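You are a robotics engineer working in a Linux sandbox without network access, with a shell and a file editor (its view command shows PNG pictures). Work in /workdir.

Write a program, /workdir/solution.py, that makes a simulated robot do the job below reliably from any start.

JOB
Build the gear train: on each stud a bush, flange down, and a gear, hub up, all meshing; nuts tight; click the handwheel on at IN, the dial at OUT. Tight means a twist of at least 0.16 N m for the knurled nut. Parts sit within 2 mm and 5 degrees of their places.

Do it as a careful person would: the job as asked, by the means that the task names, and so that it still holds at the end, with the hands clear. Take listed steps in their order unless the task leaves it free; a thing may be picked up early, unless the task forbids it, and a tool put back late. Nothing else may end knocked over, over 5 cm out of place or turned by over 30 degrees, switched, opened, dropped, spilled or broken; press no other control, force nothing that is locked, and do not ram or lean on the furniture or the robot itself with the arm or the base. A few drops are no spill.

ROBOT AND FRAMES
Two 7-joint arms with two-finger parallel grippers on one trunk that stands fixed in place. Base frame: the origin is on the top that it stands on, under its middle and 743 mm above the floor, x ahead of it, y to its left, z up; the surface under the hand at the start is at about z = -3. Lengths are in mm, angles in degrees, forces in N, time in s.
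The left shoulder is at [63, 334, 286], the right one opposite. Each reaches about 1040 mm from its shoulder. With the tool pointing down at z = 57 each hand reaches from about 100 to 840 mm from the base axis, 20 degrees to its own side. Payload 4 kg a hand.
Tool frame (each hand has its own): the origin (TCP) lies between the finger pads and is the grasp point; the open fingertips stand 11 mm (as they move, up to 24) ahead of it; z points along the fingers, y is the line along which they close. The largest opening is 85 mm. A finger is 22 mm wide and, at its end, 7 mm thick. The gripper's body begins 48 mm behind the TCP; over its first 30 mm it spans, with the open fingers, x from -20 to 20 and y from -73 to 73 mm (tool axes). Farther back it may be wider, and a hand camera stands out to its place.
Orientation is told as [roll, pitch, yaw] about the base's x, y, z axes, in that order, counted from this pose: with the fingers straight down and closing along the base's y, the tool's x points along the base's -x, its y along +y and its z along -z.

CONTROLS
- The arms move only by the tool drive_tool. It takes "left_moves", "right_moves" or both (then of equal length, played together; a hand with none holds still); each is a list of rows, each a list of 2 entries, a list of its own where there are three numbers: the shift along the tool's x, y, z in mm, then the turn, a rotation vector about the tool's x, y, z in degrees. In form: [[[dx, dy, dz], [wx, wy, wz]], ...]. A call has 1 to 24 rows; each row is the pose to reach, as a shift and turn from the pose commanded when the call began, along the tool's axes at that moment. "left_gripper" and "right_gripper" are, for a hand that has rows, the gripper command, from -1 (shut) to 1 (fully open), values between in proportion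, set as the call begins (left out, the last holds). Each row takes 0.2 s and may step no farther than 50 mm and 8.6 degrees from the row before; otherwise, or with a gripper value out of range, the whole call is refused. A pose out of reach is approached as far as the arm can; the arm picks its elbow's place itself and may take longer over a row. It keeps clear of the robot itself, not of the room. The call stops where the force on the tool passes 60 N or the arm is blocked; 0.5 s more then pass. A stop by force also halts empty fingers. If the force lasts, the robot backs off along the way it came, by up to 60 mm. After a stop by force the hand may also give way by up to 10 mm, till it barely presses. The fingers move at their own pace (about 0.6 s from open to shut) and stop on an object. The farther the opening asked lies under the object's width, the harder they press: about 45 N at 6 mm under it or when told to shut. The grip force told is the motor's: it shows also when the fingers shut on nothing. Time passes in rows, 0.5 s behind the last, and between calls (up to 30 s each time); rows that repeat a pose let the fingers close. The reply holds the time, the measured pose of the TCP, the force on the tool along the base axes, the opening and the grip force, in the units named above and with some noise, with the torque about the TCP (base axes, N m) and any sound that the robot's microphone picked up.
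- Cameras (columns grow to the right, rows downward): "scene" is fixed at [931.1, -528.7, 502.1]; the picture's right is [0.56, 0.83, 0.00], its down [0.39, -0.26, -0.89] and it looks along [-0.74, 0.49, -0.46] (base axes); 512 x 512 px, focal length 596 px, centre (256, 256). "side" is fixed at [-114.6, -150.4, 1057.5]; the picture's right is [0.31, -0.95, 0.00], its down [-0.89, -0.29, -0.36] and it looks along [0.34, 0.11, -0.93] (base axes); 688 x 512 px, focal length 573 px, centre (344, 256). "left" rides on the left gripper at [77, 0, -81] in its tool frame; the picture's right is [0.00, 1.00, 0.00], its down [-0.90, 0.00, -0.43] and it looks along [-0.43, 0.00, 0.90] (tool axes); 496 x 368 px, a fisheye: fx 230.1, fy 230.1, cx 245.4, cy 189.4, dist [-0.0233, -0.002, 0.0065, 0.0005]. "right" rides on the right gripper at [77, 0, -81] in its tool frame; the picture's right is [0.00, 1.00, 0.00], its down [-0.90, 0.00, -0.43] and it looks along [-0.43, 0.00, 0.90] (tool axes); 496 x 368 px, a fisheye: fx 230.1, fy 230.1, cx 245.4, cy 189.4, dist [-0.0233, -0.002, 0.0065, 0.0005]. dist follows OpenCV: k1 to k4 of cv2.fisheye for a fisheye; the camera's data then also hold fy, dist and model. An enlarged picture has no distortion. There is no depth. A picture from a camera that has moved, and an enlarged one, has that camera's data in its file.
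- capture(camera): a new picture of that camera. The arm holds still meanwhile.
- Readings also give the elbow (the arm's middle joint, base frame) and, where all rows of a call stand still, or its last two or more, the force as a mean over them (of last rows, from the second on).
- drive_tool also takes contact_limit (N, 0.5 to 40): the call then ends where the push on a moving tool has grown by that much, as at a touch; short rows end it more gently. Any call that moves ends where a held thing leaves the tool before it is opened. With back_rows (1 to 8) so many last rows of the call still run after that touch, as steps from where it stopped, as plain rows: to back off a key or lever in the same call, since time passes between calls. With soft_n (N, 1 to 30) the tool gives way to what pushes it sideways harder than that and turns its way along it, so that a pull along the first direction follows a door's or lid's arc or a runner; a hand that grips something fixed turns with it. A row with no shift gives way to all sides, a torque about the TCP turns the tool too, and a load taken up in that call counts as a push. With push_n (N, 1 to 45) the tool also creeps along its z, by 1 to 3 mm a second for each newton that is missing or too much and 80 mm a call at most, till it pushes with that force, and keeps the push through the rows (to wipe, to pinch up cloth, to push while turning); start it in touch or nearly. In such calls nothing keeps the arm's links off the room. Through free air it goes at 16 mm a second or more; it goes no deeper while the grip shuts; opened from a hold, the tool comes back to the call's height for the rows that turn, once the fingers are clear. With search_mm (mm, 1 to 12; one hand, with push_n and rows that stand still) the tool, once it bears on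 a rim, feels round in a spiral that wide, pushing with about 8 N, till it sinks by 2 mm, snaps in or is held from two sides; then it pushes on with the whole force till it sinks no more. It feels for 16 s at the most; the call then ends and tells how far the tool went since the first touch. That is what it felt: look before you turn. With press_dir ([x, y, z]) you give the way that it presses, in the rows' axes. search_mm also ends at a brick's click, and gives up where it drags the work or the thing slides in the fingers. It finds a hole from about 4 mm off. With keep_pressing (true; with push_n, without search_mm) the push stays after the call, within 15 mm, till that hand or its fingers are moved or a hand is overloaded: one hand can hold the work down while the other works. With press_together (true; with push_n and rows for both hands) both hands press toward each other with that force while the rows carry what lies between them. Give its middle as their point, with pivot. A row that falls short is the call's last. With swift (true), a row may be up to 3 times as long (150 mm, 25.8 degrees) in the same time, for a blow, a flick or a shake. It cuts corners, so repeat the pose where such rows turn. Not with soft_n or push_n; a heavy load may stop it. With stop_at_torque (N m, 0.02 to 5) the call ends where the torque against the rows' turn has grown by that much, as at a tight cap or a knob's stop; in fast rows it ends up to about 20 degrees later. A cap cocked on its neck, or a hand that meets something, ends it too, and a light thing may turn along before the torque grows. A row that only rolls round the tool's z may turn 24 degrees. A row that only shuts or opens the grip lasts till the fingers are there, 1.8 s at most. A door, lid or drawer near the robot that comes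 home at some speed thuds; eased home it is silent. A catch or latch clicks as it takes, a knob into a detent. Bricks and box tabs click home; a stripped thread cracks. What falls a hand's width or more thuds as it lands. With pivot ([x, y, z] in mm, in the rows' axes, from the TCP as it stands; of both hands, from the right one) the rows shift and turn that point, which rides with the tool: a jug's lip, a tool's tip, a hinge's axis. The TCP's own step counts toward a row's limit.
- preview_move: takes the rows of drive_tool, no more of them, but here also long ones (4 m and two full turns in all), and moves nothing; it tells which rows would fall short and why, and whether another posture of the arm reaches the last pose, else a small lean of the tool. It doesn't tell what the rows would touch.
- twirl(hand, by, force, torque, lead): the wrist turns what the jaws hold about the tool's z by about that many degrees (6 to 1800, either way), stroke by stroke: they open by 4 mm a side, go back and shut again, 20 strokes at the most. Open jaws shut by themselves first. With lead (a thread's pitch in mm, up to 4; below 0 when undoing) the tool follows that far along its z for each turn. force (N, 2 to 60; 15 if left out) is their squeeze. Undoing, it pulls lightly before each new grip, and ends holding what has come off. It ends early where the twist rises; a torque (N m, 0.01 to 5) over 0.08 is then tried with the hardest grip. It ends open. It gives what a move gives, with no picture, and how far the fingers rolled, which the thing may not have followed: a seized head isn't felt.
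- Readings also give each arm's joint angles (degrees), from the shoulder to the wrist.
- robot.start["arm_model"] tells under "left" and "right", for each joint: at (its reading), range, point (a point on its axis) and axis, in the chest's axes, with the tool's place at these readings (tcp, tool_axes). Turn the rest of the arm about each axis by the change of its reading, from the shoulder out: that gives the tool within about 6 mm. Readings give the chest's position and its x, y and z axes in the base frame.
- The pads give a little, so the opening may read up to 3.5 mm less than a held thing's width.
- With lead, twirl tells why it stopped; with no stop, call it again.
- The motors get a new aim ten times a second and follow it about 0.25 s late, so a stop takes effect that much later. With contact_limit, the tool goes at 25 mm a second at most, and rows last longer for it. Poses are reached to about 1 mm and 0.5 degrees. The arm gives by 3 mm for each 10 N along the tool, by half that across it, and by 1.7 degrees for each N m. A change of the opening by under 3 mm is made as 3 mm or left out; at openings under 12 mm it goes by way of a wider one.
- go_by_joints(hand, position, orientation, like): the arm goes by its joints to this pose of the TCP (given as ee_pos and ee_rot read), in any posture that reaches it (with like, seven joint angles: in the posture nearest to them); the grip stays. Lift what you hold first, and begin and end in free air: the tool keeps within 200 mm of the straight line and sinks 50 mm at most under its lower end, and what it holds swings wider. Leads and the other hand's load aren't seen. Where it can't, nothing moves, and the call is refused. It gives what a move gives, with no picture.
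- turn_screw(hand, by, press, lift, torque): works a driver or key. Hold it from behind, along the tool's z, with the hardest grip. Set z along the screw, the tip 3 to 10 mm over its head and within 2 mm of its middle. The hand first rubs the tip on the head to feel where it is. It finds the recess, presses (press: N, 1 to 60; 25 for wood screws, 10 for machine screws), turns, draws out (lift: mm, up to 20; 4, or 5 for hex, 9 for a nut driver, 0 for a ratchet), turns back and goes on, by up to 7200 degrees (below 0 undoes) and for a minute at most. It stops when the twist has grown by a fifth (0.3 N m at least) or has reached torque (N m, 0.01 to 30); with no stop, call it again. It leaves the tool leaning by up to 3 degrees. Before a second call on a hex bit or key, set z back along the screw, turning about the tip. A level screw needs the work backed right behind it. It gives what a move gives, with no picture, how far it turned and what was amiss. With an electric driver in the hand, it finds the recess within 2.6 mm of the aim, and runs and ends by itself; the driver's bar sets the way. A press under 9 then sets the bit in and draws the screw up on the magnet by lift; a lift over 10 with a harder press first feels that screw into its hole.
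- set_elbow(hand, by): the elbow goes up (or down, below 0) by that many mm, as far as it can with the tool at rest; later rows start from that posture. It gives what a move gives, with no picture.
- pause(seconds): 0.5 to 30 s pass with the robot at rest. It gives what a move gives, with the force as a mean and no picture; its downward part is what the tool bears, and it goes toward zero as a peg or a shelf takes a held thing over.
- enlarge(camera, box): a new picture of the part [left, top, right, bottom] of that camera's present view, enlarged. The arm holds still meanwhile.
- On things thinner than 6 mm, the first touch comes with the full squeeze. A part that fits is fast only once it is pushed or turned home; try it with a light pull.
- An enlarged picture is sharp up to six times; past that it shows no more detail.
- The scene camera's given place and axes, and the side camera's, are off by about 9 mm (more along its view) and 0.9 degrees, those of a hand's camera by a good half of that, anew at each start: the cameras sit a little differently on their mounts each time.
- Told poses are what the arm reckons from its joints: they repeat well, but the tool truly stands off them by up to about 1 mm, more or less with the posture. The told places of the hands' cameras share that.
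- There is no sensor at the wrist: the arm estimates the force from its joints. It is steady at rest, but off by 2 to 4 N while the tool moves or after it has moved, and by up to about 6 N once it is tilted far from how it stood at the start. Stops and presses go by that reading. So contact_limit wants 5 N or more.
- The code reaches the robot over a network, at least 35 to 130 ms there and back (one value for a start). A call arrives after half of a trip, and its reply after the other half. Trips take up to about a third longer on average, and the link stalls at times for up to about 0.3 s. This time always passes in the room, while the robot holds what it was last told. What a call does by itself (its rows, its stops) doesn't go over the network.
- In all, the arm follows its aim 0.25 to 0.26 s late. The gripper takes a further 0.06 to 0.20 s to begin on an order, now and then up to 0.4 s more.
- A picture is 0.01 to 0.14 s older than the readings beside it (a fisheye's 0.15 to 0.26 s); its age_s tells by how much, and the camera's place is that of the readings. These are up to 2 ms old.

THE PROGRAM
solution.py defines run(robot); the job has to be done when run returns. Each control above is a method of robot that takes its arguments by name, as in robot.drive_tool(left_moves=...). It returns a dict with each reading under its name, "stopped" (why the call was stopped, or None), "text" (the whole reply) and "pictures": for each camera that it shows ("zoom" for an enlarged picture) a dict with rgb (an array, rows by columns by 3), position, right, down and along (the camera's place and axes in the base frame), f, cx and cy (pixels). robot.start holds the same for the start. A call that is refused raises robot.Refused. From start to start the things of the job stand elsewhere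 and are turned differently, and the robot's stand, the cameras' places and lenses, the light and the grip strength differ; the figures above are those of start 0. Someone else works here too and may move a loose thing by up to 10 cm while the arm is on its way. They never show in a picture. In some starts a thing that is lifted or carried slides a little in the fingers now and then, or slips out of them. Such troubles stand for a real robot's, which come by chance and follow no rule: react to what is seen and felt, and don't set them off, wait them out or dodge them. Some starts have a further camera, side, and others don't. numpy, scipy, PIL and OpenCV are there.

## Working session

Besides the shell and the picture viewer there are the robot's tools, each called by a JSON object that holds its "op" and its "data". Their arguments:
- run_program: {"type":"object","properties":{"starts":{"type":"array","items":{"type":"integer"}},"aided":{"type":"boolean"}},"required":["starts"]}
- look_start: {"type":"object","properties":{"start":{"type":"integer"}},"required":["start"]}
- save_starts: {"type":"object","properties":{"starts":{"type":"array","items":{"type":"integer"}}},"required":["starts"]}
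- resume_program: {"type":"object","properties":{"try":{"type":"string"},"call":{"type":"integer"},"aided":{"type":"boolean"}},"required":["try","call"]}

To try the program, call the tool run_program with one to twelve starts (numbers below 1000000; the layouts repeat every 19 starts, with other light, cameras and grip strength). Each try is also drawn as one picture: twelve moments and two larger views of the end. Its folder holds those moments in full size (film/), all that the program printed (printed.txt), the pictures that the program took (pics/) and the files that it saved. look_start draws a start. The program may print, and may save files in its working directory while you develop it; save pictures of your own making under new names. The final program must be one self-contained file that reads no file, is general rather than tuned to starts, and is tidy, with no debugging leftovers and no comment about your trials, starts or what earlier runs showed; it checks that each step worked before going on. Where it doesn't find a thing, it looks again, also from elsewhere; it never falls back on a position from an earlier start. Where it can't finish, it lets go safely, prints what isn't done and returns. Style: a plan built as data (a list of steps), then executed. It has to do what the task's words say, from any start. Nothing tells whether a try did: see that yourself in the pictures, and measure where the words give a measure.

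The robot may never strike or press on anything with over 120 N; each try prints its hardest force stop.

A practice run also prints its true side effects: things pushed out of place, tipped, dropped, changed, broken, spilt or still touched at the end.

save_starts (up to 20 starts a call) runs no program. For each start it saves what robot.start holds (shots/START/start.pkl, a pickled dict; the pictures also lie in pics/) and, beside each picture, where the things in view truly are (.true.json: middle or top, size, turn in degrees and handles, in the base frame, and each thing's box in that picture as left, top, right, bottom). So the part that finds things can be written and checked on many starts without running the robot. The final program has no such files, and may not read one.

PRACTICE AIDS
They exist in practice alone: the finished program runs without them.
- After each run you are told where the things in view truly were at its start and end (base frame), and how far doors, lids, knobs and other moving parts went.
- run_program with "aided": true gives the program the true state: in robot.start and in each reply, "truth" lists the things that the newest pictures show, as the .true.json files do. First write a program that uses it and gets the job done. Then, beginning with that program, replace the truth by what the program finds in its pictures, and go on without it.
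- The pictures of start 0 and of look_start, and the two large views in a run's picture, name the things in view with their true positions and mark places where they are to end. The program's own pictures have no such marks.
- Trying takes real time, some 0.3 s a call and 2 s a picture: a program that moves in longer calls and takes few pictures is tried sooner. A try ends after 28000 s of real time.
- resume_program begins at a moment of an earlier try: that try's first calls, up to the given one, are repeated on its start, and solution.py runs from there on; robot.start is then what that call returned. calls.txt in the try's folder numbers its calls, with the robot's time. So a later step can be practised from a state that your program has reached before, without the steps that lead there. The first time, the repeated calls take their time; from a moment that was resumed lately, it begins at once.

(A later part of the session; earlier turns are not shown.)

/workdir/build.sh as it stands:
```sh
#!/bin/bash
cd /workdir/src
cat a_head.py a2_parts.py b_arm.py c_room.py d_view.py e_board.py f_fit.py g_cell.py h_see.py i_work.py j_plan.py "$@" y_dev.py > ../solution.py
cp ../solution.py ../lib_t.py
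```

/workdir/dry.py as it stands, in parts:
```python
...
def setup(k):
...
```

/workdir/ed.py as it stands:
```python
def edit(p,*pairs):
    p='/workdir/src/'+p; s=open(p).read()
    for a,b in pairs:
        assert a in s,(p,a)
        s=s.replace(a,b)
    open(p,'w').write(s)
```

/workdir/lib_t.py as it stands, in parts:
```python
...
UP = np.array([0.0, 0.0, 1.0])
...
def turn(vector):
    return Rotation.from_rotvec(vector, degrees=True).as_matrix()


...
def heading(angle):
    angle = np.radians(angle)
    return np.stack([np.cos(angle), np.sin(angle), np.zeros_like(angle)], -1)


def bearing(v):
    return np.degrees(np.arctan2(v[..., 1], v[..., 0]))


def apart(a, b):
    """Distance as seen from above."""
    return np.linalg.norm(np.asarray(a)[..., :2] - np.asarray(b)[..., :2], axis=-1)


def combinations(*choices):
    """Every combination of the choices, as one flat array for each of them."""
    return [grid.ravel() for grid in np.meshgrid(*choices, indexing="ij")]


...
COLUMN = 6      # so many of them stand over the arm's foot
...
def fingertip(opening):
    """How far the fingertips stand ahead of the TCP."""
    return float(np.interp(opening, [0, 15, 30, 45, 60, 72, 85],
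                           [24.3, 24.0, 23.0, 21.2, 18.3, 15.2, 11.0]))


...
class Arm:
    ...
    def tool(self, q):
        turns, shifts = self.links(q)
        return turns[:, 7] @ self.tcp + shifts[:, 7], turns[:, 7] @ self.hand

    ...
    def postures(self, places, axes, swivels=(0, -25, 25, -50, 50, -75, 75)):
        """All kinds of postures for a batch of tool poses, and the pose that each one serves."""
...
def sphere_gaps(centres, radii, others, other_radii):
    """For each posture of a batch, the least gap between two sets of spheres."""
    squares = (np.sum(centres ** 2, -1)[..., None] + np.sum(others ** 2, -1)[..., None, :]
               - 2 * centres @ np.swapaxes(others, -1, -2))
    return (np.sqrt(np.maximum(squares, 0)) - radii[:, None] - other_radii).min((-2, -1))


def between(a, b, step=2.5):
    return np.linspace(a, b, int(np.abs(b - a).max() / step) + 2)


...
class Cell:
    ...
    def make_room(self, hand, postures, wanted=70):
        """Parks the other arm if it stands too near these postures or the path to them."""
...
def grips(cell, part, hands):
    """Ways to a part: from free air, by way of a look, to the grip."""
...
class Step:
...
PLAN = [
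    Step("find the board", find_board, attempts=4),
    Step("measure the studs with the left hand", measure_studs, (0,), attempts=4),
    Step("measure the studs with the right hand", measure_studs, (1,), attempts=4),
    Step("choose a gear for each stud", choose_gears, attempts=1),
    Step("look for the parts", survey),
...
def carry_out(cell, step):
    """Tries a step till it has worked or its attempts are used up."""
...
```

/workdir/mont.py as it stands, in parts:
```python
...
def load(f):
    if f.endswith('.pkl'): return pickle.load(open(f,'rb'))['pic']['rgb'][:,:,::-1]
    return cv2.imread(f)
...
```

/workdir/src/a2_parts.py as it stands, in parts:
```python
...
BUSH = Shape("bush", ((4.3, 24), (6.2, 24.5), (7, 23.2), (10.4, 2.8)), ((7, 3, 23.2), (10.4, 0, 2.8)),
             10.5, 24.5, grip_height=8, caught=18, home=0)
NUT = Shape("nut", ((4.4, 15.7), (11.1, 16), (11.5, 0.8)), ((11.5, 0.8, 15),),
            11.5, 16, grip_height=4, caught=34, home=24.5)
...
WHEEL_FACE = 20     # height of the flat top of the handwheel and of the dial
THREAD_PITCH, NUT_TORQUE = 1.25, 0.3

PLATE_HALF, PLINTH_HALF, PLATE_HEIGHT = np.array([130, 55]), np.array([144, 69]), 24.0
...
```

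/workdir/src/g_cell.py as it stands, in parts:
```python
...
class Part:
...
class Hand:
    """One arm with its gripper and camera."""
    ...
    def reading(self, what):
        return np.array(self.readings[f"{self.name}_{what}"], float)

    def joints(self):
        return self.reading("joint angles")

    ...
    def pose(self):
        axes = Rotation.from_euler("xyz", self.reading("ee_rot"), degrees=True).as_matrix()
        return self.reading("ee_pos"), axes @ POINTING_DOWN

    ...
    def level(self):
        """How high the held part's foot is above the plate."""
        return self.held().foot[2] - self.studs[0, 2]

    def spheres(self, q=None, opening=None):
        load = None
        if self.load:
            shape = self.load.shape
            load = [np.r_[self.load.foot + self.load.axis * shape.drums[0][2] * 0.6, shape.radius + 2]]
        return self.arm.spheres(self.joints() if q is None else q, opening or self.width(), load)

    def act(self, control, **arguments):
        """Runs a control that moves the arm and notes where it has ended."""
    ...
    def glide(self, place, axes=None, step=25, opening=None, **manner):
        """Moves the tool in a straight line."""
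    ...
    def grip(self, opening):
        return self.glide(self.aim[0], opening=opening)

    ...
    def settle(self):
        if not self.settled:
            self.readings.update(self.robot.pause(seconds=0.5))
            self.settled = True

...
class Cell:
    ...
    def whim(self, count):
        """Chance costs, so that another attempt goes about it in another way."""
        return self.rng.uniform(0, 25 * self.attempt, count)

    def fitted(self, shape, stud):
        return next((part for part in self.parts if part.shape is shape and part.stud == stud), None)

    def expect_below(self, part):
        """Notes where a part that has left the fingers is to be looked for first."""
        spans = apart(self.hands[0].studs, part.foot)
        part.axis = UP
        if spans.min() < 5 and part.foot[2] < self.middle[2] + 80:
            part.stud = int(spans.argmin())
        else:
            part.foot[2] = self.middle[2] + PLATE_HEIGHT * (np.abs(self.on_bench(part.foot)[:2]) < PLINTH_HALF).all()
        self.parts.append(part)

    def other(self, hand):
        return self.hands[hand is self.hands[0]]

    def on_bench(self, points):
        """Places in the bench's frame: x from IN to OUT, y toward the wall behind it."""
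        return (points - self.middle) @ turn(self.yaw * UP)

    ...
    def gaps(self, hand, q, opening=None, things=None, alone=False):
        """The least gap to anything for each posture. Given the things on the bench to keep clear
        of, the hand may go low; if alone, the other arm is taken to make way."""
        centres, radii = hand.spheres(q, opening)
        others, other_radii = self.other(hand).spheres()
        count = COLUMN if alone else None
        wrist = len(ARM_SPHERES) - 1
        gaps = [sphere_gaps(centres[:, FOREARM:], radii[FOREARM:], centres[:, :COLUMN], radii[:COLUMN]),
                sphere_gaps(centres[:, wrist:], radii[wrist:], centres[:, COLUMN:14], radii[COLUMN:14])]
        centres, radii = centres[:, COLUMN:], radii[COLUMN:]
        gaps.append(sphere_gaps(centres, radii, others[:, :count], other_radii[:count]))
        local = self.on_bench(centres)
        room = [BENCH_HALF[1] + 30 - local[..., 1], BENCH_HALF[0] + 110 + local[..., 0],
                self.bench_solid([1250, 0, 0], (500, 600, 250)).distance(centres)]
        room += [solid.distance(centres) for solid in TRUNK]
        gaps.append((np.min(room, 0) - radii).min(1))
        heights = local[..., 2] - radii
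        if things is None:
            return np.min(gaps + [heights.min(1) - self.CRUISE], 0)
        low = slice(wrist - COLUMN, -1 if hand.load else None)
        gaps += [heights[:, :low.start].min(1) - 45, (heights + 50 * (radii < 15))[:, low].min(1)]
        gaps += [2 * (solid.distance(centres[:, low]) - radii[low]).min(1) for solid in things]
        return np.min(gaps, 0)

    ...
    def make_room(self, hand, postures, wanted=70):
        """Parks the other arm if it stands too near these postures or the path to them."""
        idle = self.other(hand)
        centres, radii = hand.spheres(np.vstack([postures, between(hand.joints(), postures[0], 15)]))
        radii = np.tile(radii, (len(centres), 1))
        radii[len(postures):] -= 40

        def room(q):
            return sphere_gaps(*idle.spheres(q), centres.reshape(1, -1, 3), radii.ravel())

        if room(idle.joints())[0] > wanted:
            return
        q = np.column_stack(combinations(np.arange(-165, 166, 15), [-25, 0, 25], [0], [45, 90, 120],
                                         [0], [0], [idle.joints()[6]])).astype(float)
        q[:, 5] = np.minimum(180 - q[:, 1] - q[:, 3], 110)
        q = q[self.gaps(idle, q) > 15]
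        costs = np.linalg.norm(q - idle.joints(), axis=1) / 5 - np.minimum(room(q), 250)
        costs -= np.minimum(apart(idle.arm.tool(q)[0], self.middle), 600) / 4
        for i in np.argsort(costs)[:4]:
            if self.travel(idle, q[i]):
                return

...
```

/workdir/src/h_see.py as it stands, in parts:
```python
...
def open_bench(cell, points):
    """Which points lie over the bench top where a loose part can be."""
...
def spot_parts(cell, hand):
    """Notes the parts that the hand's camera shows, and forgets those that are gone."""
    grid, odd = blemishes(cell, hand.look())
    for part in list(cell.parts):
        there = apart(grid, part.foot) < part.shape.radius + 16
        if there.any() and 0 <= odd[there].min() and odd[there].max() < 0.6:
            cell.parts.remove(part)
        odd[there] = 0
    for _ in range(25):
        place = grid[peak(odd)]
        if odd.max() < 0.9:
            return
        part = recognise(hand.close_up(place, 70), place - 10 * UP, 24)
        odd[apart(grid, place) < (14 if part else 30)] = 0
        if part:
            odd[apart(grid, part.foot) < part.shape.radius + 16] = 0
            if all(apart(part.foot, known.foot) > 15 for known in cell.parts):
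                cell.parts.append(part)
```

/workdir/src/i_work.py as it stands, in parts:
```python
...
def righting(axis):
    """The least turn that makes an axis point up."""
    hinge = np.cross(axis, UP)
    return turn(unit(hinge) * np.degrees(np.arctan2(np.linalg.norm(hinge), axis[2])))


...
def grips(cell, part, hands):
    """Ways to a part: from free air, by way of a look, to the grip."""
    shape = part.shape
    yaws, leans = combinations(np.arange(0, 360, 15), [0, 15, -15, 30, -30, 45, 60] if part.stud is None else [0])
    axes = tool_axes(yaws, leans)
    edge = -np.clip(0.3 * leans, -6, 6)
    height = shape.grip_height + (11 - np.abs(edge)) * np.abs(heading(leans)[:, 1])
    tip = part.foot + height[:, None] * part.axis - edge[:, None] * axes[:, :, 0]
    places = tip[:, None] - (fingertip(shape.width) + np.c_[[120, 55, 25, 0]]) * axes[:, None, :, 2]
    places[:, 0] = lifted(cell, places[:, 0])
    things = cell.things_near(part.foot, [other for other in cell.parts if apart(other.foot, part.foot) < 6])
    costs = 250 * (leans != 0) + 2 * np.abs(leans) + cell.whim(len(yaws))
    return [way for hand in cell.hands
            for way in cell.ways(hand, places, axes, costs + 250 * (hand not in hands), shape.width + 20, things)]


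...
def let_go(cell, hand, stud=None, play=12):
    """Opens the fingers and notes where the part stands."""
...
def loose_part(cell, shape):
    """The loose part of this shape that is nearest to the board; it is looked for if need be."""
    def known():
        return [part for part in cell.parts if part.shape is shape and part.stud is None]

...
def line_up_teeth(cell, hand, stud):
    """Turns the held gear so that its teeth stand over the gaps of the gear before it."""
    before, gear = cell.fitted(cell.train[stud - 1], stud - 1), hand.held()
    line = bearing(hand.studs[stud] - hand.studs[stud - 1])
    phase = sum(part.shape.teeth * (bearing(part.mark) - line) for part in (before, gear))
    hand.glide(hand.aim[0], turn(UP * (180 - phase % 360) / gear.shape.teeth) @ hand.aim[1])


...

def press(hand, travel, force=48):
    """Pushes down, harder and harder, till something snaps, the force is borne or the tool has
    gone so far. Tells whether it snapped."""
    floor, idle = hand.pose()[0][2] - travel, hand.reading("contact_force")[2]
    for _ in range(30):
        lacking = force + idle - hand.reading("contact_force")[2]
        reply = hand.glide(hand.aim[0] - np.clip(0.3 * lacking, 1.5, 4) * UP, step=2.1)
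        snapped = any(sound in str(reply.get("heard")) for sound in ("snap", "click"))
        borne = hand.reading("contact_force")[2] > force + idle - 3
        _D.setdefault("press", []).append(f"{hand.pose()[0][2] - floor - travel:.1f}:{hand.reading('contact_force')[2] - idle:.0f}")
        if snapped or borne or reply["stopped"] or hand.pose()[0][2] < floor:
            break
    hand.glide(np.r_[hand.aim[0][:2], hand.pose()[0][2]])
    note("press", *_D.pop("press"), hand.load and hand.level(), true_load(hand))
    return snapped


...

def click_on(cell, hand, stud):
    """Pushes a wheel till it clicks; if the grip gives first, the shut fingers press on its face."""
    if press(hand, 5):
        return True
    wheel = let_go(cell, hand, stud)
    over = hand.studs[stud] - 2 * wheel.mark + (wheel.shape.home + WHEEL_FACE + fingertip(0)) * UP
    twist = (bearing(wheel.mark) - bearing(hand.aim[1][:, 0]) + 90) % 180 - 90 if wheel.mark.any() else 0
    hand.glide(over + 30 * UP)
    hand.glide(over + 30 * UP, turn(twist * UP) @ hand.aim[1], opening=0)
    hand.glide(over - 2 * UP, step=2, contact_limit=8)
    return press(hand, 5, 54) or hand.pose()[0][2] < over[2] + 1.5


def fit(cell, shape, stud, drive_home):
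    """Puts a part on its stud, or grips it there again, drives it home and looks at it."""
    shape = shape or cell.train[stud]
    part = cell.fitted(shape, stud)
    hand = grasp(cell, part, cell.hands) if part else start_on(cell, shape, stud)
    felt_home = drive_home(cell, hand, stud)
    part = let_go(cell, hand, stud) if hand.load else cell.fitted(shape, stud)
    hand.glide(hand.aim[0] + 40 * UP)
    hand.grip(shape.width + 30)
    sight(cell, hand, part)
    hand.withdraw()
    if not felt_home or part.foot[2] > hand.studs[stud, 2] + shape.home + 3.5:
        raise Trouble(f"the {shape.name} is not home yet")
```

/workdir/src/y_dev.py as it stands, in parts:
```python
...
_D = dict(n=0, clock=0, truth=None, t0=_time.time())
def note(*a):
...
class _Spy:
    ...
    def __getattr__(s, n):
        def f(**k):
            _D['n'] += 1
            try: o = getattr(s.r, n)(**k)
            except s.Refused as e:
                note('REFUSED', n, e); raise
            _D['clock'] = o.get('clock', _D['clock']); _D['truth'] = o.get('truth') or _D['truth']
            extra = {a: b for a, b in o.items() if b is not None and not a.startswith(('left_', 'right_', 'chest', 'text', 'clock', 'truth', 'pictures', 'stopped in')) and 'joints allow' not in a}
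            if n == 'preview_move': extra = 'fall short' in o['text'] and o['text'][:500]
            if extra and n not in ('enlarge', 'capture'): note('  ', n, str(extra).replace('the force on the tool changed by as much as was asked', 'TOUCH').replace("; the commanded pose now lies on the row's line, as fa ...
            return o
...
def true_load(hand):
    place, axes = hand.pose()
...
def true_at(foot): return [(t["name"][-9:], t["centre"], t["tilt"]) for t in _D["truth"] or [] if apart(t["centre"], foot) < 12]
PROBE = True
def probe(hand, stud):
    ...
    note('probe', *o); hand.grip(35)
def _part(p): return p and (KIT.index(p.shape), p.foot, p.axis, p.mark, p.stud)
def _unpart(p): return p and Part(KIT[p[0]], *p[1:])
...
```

```bash
cd /workdir && python - <<'E'
from ed import edit
edit('g_cell.py',
('''        others, other_radii = self.other(hand).spheres()
        count = COLUMN if alone else None
''','''        others, other_radii = self.other(hand).spheres()
        if alone:
            others, other_radii = others[:, :COLUMN], other_radii[:COLUMN]
            others[..., :2] = others[0, 0, :2]
'''),
("others[:, :count], other_radii[:count]))","others, other_radii))"),
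('''        centres, radii = hand.spheres(np.vstack([postures, between(hand.joints(), postures[0], 15)]))
        radii = np.tile(radii, (len(centres), 1))
        radii[len(postures):] -= 40

        def room(q):
            return sphere_gaps(*idle.spheres(q), centres.reshape(1, -1, 3), radii.ravel())

        if room(idle.joints())[0] > wanted:
            return
        q = np.column_stack(combinations(np.arange(-165, 166, 15), [-25, 0, 25], [0], [45, 90, 120],
                                         [0], [0], [idle.joints()[6]])).astype(float)
        q[:, 5] = np.minimum(180 - q[:, 1] - q[:, 3], 110)
        q = q[self.gaps(idle, q) > 15]
        costs = np.linalg.norm(q - idle.joints(), axis=1) / 5 - np.minimum(room(q), 250)
        costs -= np.minimum(apart(idle.arm.tool(q)[0], self.middle), 600) / 4
''','''        path = between(hand.joints(), postures[0], 15)

        def room(q, postures):
            (centres, radii), (others, other_radii) = idle.spheres(q), hand.spheres(postures)
            return sphere_gaps(centres[:, COLUMN:], radii[COLUMN:], np.vstack(others),
                               np.tile(other_radii, len(others)))

        if room(idle.joints(), postures) > wanted and room(idle.joints(), path) > wanted / 2:
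            return
        q = np.column_stack(combinations(np.arange(-165, 166, 15), [-25, 0, 25, 50], [0], [45, 90, 120],
                                         [0], [0], [idle.joints()[6]])).astype(float)
        q[:, 5] = np.minimum(180 - q[:, 1] - q[:, 3], 110)
        q = q[self.gaps(idle, q) > 15]
        costs = (np.linalg.norm(q - idle.joints(), axis=1) / 5 + self.whim(len(q))
                 - np.interp(room(q, postures), [-100, 30, wanted, 250], [-2600, 0, 100, 200])
                 - np.minimum(room(q, path), 250) / 2
                 - np.minimum(apart(idle.arm.tool(q)[0], self.middle), 600) / 4)
'''),
('''        spans = apart(self.hands[0].studs, part.foot)
        part.axis = UP
        if spans.min() < 5 and part.foot[2] < self.middle[2] + 80:
            part.stud = int(spans.argmin())
        else:
            part.foot[2] = self.middle[2] + PLATE_HEIGHT * (np.abs(self.on_bench(part.foot)[:2]) < PLINTH_HALF).all()
        self.parts.append(part)
''','''        spans = apart(self.hands[0].studs, part.foot)
        if spans.min() < 5 and part.foot[2] < self.middle[2] + 80:
            self.parts.append(Part(part.shape, part.foot, stud=int(spans.argmin())))
        else:
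            self.last_seen = part.foot
'''))
edit('h_see.py',
("            if all(apart(part.foot, known.foot) > 15 for known in cell.parts):","            if open_bench(cell, part.foot) and all(apart(part.foot, old.foot) > 15 for old in cell.parts):"))
edit('a2_parts.py',("1.25, 0.3","1.25, 0.25"))
s=open('src/i_work.py').read()
a=s.index('def press(hand'); b=s.index('def click_on')
s=s[:a]+'''def press(hand, travel, force=52):
    """Pushes down, harder and harder, till something snaps, the force is borne or the tool has
    gone so far. Tells whether it snapped. The push stays."""
    floor = hand.pose()[0][2] - travel
    for _ in range(30):
        lacking = force - np.linalg.norm(hand.reading("contact_force"))
        _D.setdefault("press", []).append(f"{hand.pose()[0][2] - floor - travel:.1f}:{force - lacking:.0f}")
        if lacking < 3 or hand.pose()[0][2] < floor:
            break
        reply = hand.glide(hand.aim[0] - min(0.3 * lacking, 4) * UP, step=2.1)
        if any(sound in str(reply.get("heard")) for sound in ("snap", "click")):
            note("press", *_D.pop("press"), "SNAP", hand.load and hand.level(), true_load(hand))
            return True
    note("press", *_D.pop("press"), hand.load and hand.level(), true_load(hand))
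    return False


def ease_off(hand, lift=0.0):
    hand.glide(np.r_[hand.aim[0][:2], hand.pose()[0][2] + lift])


def twist(hand, angle):
    """Turns the tool about the upright, anticlockwise as seen from above."""
    hand.glide(hand.aim[0], turn(angle * UP) @ hand.aim[1])


def seat_bush(cell, hand, stud):
    if hand.level() > BUSH.home + 1.2:
        press(hand, hand.level() - BUSH.home + 6, 30)
    return hand.level() < BUSH.home + 3


def mesh_gear(cell, hand, stud):
    """Pushes the gear home on its bush. Wringing eases the fit, and teeth that meet are lifted
    and turned past each other."""
    shape = hand.load.shape
    for _ in range(8):
        press(hand, hand.level() - shape.home + 6)
        stuck_at = hand.level()
        for angle in (4, -8, 4):
            twist(hand, angle)
        note("wrung", stuck_at, hand.level(), true_load(hand))
        if hand.level() > stuck_at - 0.5:
            if hand.level() < shape.home + 1:
                return True
            ease_off(hand, 3)
            twist(hand, 140 / shape.teeth)
    return False


def proves_tight(hand):
    """Twists the nut on with the hardest grip, and tells whether it bears more than enough."""
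    hand.settle()
    idle, borne = hand.reading("wrist_torque")[2], [0, 0]
    hand.grip(0)
    while len(borne) < 20 and min(borne[-2:]) < NUT_TORQUE + 0.05:
        twist(hand, -0.35)
        borne.append(hand.reading("wrist_torque")[2] - idle)
    note("proof", idle, np.array(borne[2:]), true_load(hand))
    hand.grip(NUT.width + 12)
    return sorted(borne)[-2] > NUT_TORQUE - 0.05


def tighten_nut(cell, hand, stud):
    """Spins the nut down its thread till the twist rises to the torque."""
    nut, seat = let_go(cell, hand, stud), hand.studs[stud, 2] + NUT.home
    nut.foot[:2] = hand.studs[stud, :2]
    over = (fingertip(NUT.width) + NUT.grip_height) * UP
    hand.glide(nut.foot + over, step=2)
    for _ in range(5):
        reply = hand.act("twirl", hand=hand.name, by=1800, torque=NUT_TORQUE, lead=THREAD_PITCH)
        nut.foot[2] = max(nut.foot[2] - THREAD_PITCH * reply.get("fingers rolled", 0) / 360, seat)
        note("twirl", hand.pose()[0] - nut.foot, nut.foot[2] - hand.studs[0, 2], hand.joints()[6], true_load(hand))
        hand.glide(nut.foot + over, righting(-hand.aim[1][:, 2]) @ hand.aim[1])
        if reply["stopped"]:
            break
    return proves_tight(hand)


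'''+s[b:]
open('src/i_work.py','w').write(s)
edit('i_work.py',
("    hand.glide(hand.aim[0], turn(UP * (180 - phase % 360) / gear.shape.teeth) @ hand.aim[1])","    twist(hand, (180 - phase % 360) / gear.shape.teeth)"),
("    wheel = let_go(cell, hand, stud)\n","    ease_off(hand)\n    wheel = let_go(cell, hand, stud)\n"),
("    twist = (bearing(wheel.mark)","    angle = (bearing(wheel.mark)"),
("turn(twist * UP) @ hand.aim[1], opening=0)","turn(angle * UP) @ hand.aim[1], opening=0)"),
("press(hand, 5, 54) or","press(hand, 5) or"),
('''    felt_home = drive_home(cell, hand, stud)
    part = let_go(cell, hand, stud) if hand.load else cell.fitted(shape, stud)
''','''    try:
        felt_home = drive_home(cell, hand, stud)
    finally:
        ease_off(hand)
        part = let_go(cell, hand, stud) if hand.load else cell.fitted(shape, stud)
'''),
("shape.home + 3.5:","shape.home + 2.8:"))
s=open('src/y_dev.py').read()
a=s.index('PROBE = True'); b=s.index('def _part(')
open('src/y_dev.py','w').write(s[:a]+s[b:])
E
./build.sh; cat > t_dry.py <<'E'
from dry import *
def sight(cell,hand,part): return np.zeros(3)
lib_t.sight=sight; lib_t.well_held=lambda h:True
lib_t.Hand.close_up=lambda *a:None
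lib_t.match=lambda v,s,f,*a:(f,1); lib_t.refine=lambda v,s,f,a:(f,a,1)
def go(k,seed):
    cell=setup(k); rng=np.random.default_rng(seed); t0=time.time()
    if seed:
        for p in cell.parts:
            for _ in range(50):
                f=p.foot+heading(rng.uniform(0,360))*rng.uniform(30,100)
                if open_bench(cell,f+(p.shape.radius+3)*heading(np.arange(0,360,45))).all() and all(apart(f,o.foot)>p.shape.radius+o.shape.radius+10 for o in cell.parts if o is not p): p.foot=f;break
    R=cell.robot; orig=R.drive_tool; W={}
    def dt(**kw):
        o=orig(**kw)
        for n in ('left','right'):
            if n+'_width' in o: o[n+'_width']=max(W['w'],(kw[n+'_gripper']+1)*42.5)
        return o
    R.drive_tool=dt
    for st in PLAN[5:]:
        sh,stud,_=st.arguments; W['w']=(sh or cell.train[stud]).width
        if not carry_out(cell,Step(st.what,fit,(sh,stud,lambda *a:True),4)):
            p=loose_part(cell,sh or cell.train[stud]); print('FAILED',k,seed,st.what,p.foot,cell.on_bench(p.foot)); p.foot=cell.hands[0].studs[stud].copy(); p.stud=stud
    print('layout',k,seed,R.n,'calls',round(time.time()-t0),'s',flush=True)
if __name__=='__main__':
    for k in sys.argv[2:]: go(int(k),int(sys.argv[1]))
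E
(OMP_NUM_THREADS=1 python t_dry.py 0 7 8 0 1 2 3 4 5 6 9 > v/dry_a.txt 2>&1 & OMP_NUM_THREADS=1 python t_dry.py 0 10 11 12 13 14 15 16 17 18 > v/dry_b.txt 2>&1; wait); cat v/dry_a.txt v/dry_b.txt
```

```text
bush on stud 3: no clear way to the bush
bush on stud 3: no clear way to the bush
bush on stud 3: no clear way to the bush
bush on stud 3: no clear way to the bush
FAILED 7 0 bush on stud 3 [176. 353.  -3.] [-237.62  -14.77    0.  ]
gear in mesh on stud 3: no clear way to the small gear
gear in mesh on stud 3: no clear way to the small gear
gear in mesh on stud 3: no clear way to the small gear
gear in mesh on stud 3: no clear way to the small gear
FAILED 7 0 gear in mesh on stud 3 [-57. 325.  -3.] [-189.42 -244.44    0.  ]
layout 7 0 366 calls 26 s
layout 8 0 274 calls 18 s
bush on stud 5: no clear way to the bush
bush on stud 5: no clear way to the bush
bush on stud 5: no clear way to the bush
bush on stud 5: no clear way to the bush
FAILED 0 0 bush on stud 5 [152. 267.  -3.] [-276.24  168.97    0.  ]
layout 0 0 324 calls 26 s
layout 1 0 306 calls 29 s
layout 2 0 288 calls 21 s
layout 3 0 320 calls 21 s
layout 4 0 290 calls 22 s
dial clicked on at OUT: no clear way to the dial
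dial clicked on at OUT: no clear way to the dial
dial clicked on at OUT: no clear way to the dial
dial clicked on at OUT: no clear way to the dial
FAILED 5 0 dial clicked on at OUT [ 152. -256.   -6.] [426. -98.   0.]
layout 5 0 346 calls 26 s
layout 6 0 313 calls 44 s
layout 9 0 300 calls 23 s
layout 10 0 272 calls 20 s
gear in mesh on stud 5: no clear way to the medium gear
layout 11 0 297 calls 47 s
layout 12 0 289 calls 20 s
layout 13 0 258 calls 19 s
handwheel clicked on at IN: no clear way to the handwheel
handwheel clicked on at IN: no clear way to the handwheel
handwheel clicked on at IN: no clear way to the handwheel
handwheel clicked on at IN: no clear way to the handwheel
FAILED 14 0 handwheel clicked on at IN [185. 369.  -4.] [-258.08  -92.86    0.  ]
layout 14 0 280 calls 22 s
handwheel clicked on at IN: no clear way to the handwheel
handwheel clicked on at IN: no clear way to the handwheel
handwheel clicked on at IN: no clear way to the handwheel
handwheel clicked on at IN: no clear way to the handwheel
FAILED 15 0 handwheel clicked on at IN [140. 257.  -6.] [-143.52 -218.34    0.  ]
layout 15 0 278 calls 21 s
bush on stud 3: no clear way to the bush
layout 16 0 301 calls 21 s
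layout 17 0 263 calls 20 s
gear in mesh on stud 2: no clear way to the large gear
gear in mesh on stud 2: no clear way to the large gear
layout 18 0 286 calls 19 s
```

```bash
cd /workdir && cat > t1.py <<'E'
from dry import *
for k,xy in ((7,[176,353]),(7,[-57,325]),(0,[152,267]),(5,[152,-256]),(14,[185,369])):
    cell=setup(k)
    p=min(cell.parts,key=lambda p:apart(p.foot,xy))
    W=sorted(grips(cell,p,cell.hands),key=lambda w:w.cost)
    for w in W[:3]:
        cell.make_room(w.hand,w.postures)
        o=cell.other(w.hand); C,r=o.spheres(); c,rr=w.hand.spheres(w.postures)
        d=np.linalg.norm(c[:,:,None]-C[0],axis=-1)-r-rr[:,None]
        print(k,w.hand.name,round(w.cost),round(bearing(w.axes[0][:,1])),round(np.degrees(np.arcsin(w.axes[0][2,0]))),np.round(w.postures[0]),cell.gaps(w.hand,w.postures,things=[]),np.round(o.joints()),[int(i) for i in np.unravel_index(d.argmin(),d.shape)])
E
python t1.py
```

```text
7 right 131 -45 0 [ 86.  65.  27.  29. 155. -90. 152.] [-6.17 -2.68 -2.03 -9.71] [-120.   25.    0.   90.    0.   65.  143.] [3, 20, 5]
7 right 131 -120 0 [ 86.  65.  27.  29. 155. -90.  77.] [-6.6  -2.63 -1.98 -9.67] [-120.   25.    0.   90.    0.   65.  143.] [3, 20, 5]
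7 right 142 -105 0 [ 86.  65.  27.  29. 155. -90.  92.] [-13.83  -2.64  -1.98  -9.67] [-120.   25.    0.   90.    0.   65.  143.] [0, 32, 5]
7 right 114 135 0 [ 86.  66. -55.  40.  49.  89. 107.] [ 1.13  1.99  2.08 -7.23] [ 45.  25.   0.  90.   0.  65. 143.] [3, 19, 5]
7 right 118 60 0 [ 86.  66. -55.  40.  49.  89.  32.] [-9.67  1.82  2.13 -7.19] [ 45.  25.   0.  90.   0.  65. 143.] [0, 32, 5]
7 right 119 45 0 [ 86.  66. -55.  40.  49.  89.  17.] [-2.16  2.05  2.14 -7.19] [ 45.  25.   0.  90.   0.  65. 143.] [3, 19, 5]
0 right 135 -165 0 [  58.   60.  -60.   62. -131.  -81.   -4.] [-11.06  -9.98  -9.24  -7.61] [-45. -25.   0.  45.   0. 110. 140.] [0, 25, 5]
0 right 139 -165 0 [-125.  -59.  120.   65. -131.  -80.   -3.] [-11.06  -9.99  -9.25  -7.86] [-45. -25.   0.  45.   0. 110. 140.] [0, 25, 5]
0 right 142 -165 0 [  55.   70.  -83.   62. -110.  -94.  -12.] [-11.06  -9.83  -9.09  -5.1 ] [-45. -25.   0.  45.   0. 110. 140.] [0, 25, 5]
5 left 91 -90 0 [  57.   60.  -60.   65.   50.   80. -110.] [ -6.1   -3.09  -8.62 -10.18] [-45.  25.   0.  45.   0. 110. 130.] [3, 22, 5]
5 left 96 -90 0 [-126.  -59.  119.   68.   50.   79. -110.] [ -6.1   -3.07  -8.81 -10.38] [-45.  25.   0.  45.   0. 110. 130.] [3, 22, 5]
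5 left 97 -90 0 [  54.   70.  -84.   65.   70.   93. -118.] [-4.66 -3.17 -5.48 -7.04] [-60.  25.   0.  45.   0. 110. 130.] [3, 22, 5]
14 right 100 -15 0 [ 83.  71.  26.  14. -25.  96.  -1.] [ 3.99  8.17 -1.93 -3.81] [-120.   25.    0.   90.    0.   65.  149.] [3, 22, 5]
14 right 101 -30 0 [ 83.  71.  26.  14. -25.  96. -16.] [ 8.68  8.17 -1.92 -3.8 ] [-120.   25.    0.   90.    0.   65.  149.] [3, 22, 5]
14 right 102 -30 0 [-100.  -71. -154.   13.  -24.   97.  -15.] [ 8.68  8.41 -1.65 -3.52] [-120.   25.    0.   90.    0.   65.  149.] [3, 22, 5]
```

```bash
cd /workdir && python - <<'E'
from ed import edit
edit('g_cell.py',
('''            (centres, radii), (others, other_radii) = idle.spheres(q), hand.spheres(postures)
            return sphere_gaps(centres[:, COLUMN:], radii[COLUMN:], np.vstack(others),
                               np.tile(other_radii, len(others)))
''','''            centres, radii = hand.spheres(postures)
            return sphere_gaps(*idle.spheres(q), np.vstack(centres), np.tile(radii, len(centres)))
'''))
edit('i_work.py',
('''    costs = 250 * (leans != 0) + 2 * np.abs(leans) + cell.whim(len(yaws))
''','''    regrip = 250 / (1 + cell.attempt)
    costs = regrip * (leans != 0) * (1 + np.abs(leans) / 125) + cell.whim(len(yaws))
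'''),("costs + 250 * (hand not in hands)","costs + regrip * (hand not in hands)"))
E
./build.sh; (OMP_NUM_THREADS=1 python t_dry.py 0 7 8 0 1 2 3 4 5 6 9 > v/dry_a.txt 2>&1 & OMP_NUM_THREADS=1 python t_dry.py 0 10 11 12 13 14 15 16 17 18 > v/dry_b.txt 2>&1; wait); cat v/dry_a.txt v/dry_b.txt | uniq -c
```

```text
      1 layout 7 0 340 calls 27 s
      1 layout 8 0 306 calls 23 s
      1 layout 0 0 328 calls 27 s
      1 layout 1 0 322 calls 28 s
      1 layout 2 0 294 calls 22 s
      1 layout 3 0 306 calls 22 s
      1 layout 4 0 285 calls 23 s
      1 layout 5 0 357 calls 28 s
      1 layout 6 0 295 calls 23 s
      1 layout 9 0 305 calls 24 s
      1 layout 10 0 284 calls 23 s
      1 gear in mesh on stud 5: no clear way to the medium gear
      1 layout 11 0 312 calls 43 s
      1 layout 12 0 290 calls 21 s
      1 layout 13 0 269 calls 21 s
      1 layout 14 0 271 calls 20 s
      1 layout 15 0 285 calls 21 s
      1 layout 16 0 307 calls 22 s
      1 layout 17 0 271 calls 21 s
      1 layout 18 0 289 calls 20 s
```

```bash
cd /workdir && python - <<'E'
from ed import edit
edit('y_dev.py',("            extra = {a: b","""            for t in o.get('truth') or []:
                if t['tilt'] > 12 and (t['name'], tuple(t['centre'])) not in _D.setdefault('odd', []) and n in ('capture', 'enlarge'): _D['odd'].append((t['name'], tuple(t['centre']))); note('TILTED', t['name'], t['centre'], t['tilt'])
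            extra = {a: b"""))
E
./build.sh; (OMP_NUM_THREADS=1 nohup python t_dry.py 1 $(seq 0 18) > v/dry_a.txt 2>&1 &) ; sleep 1
```

```text
(no output)
```

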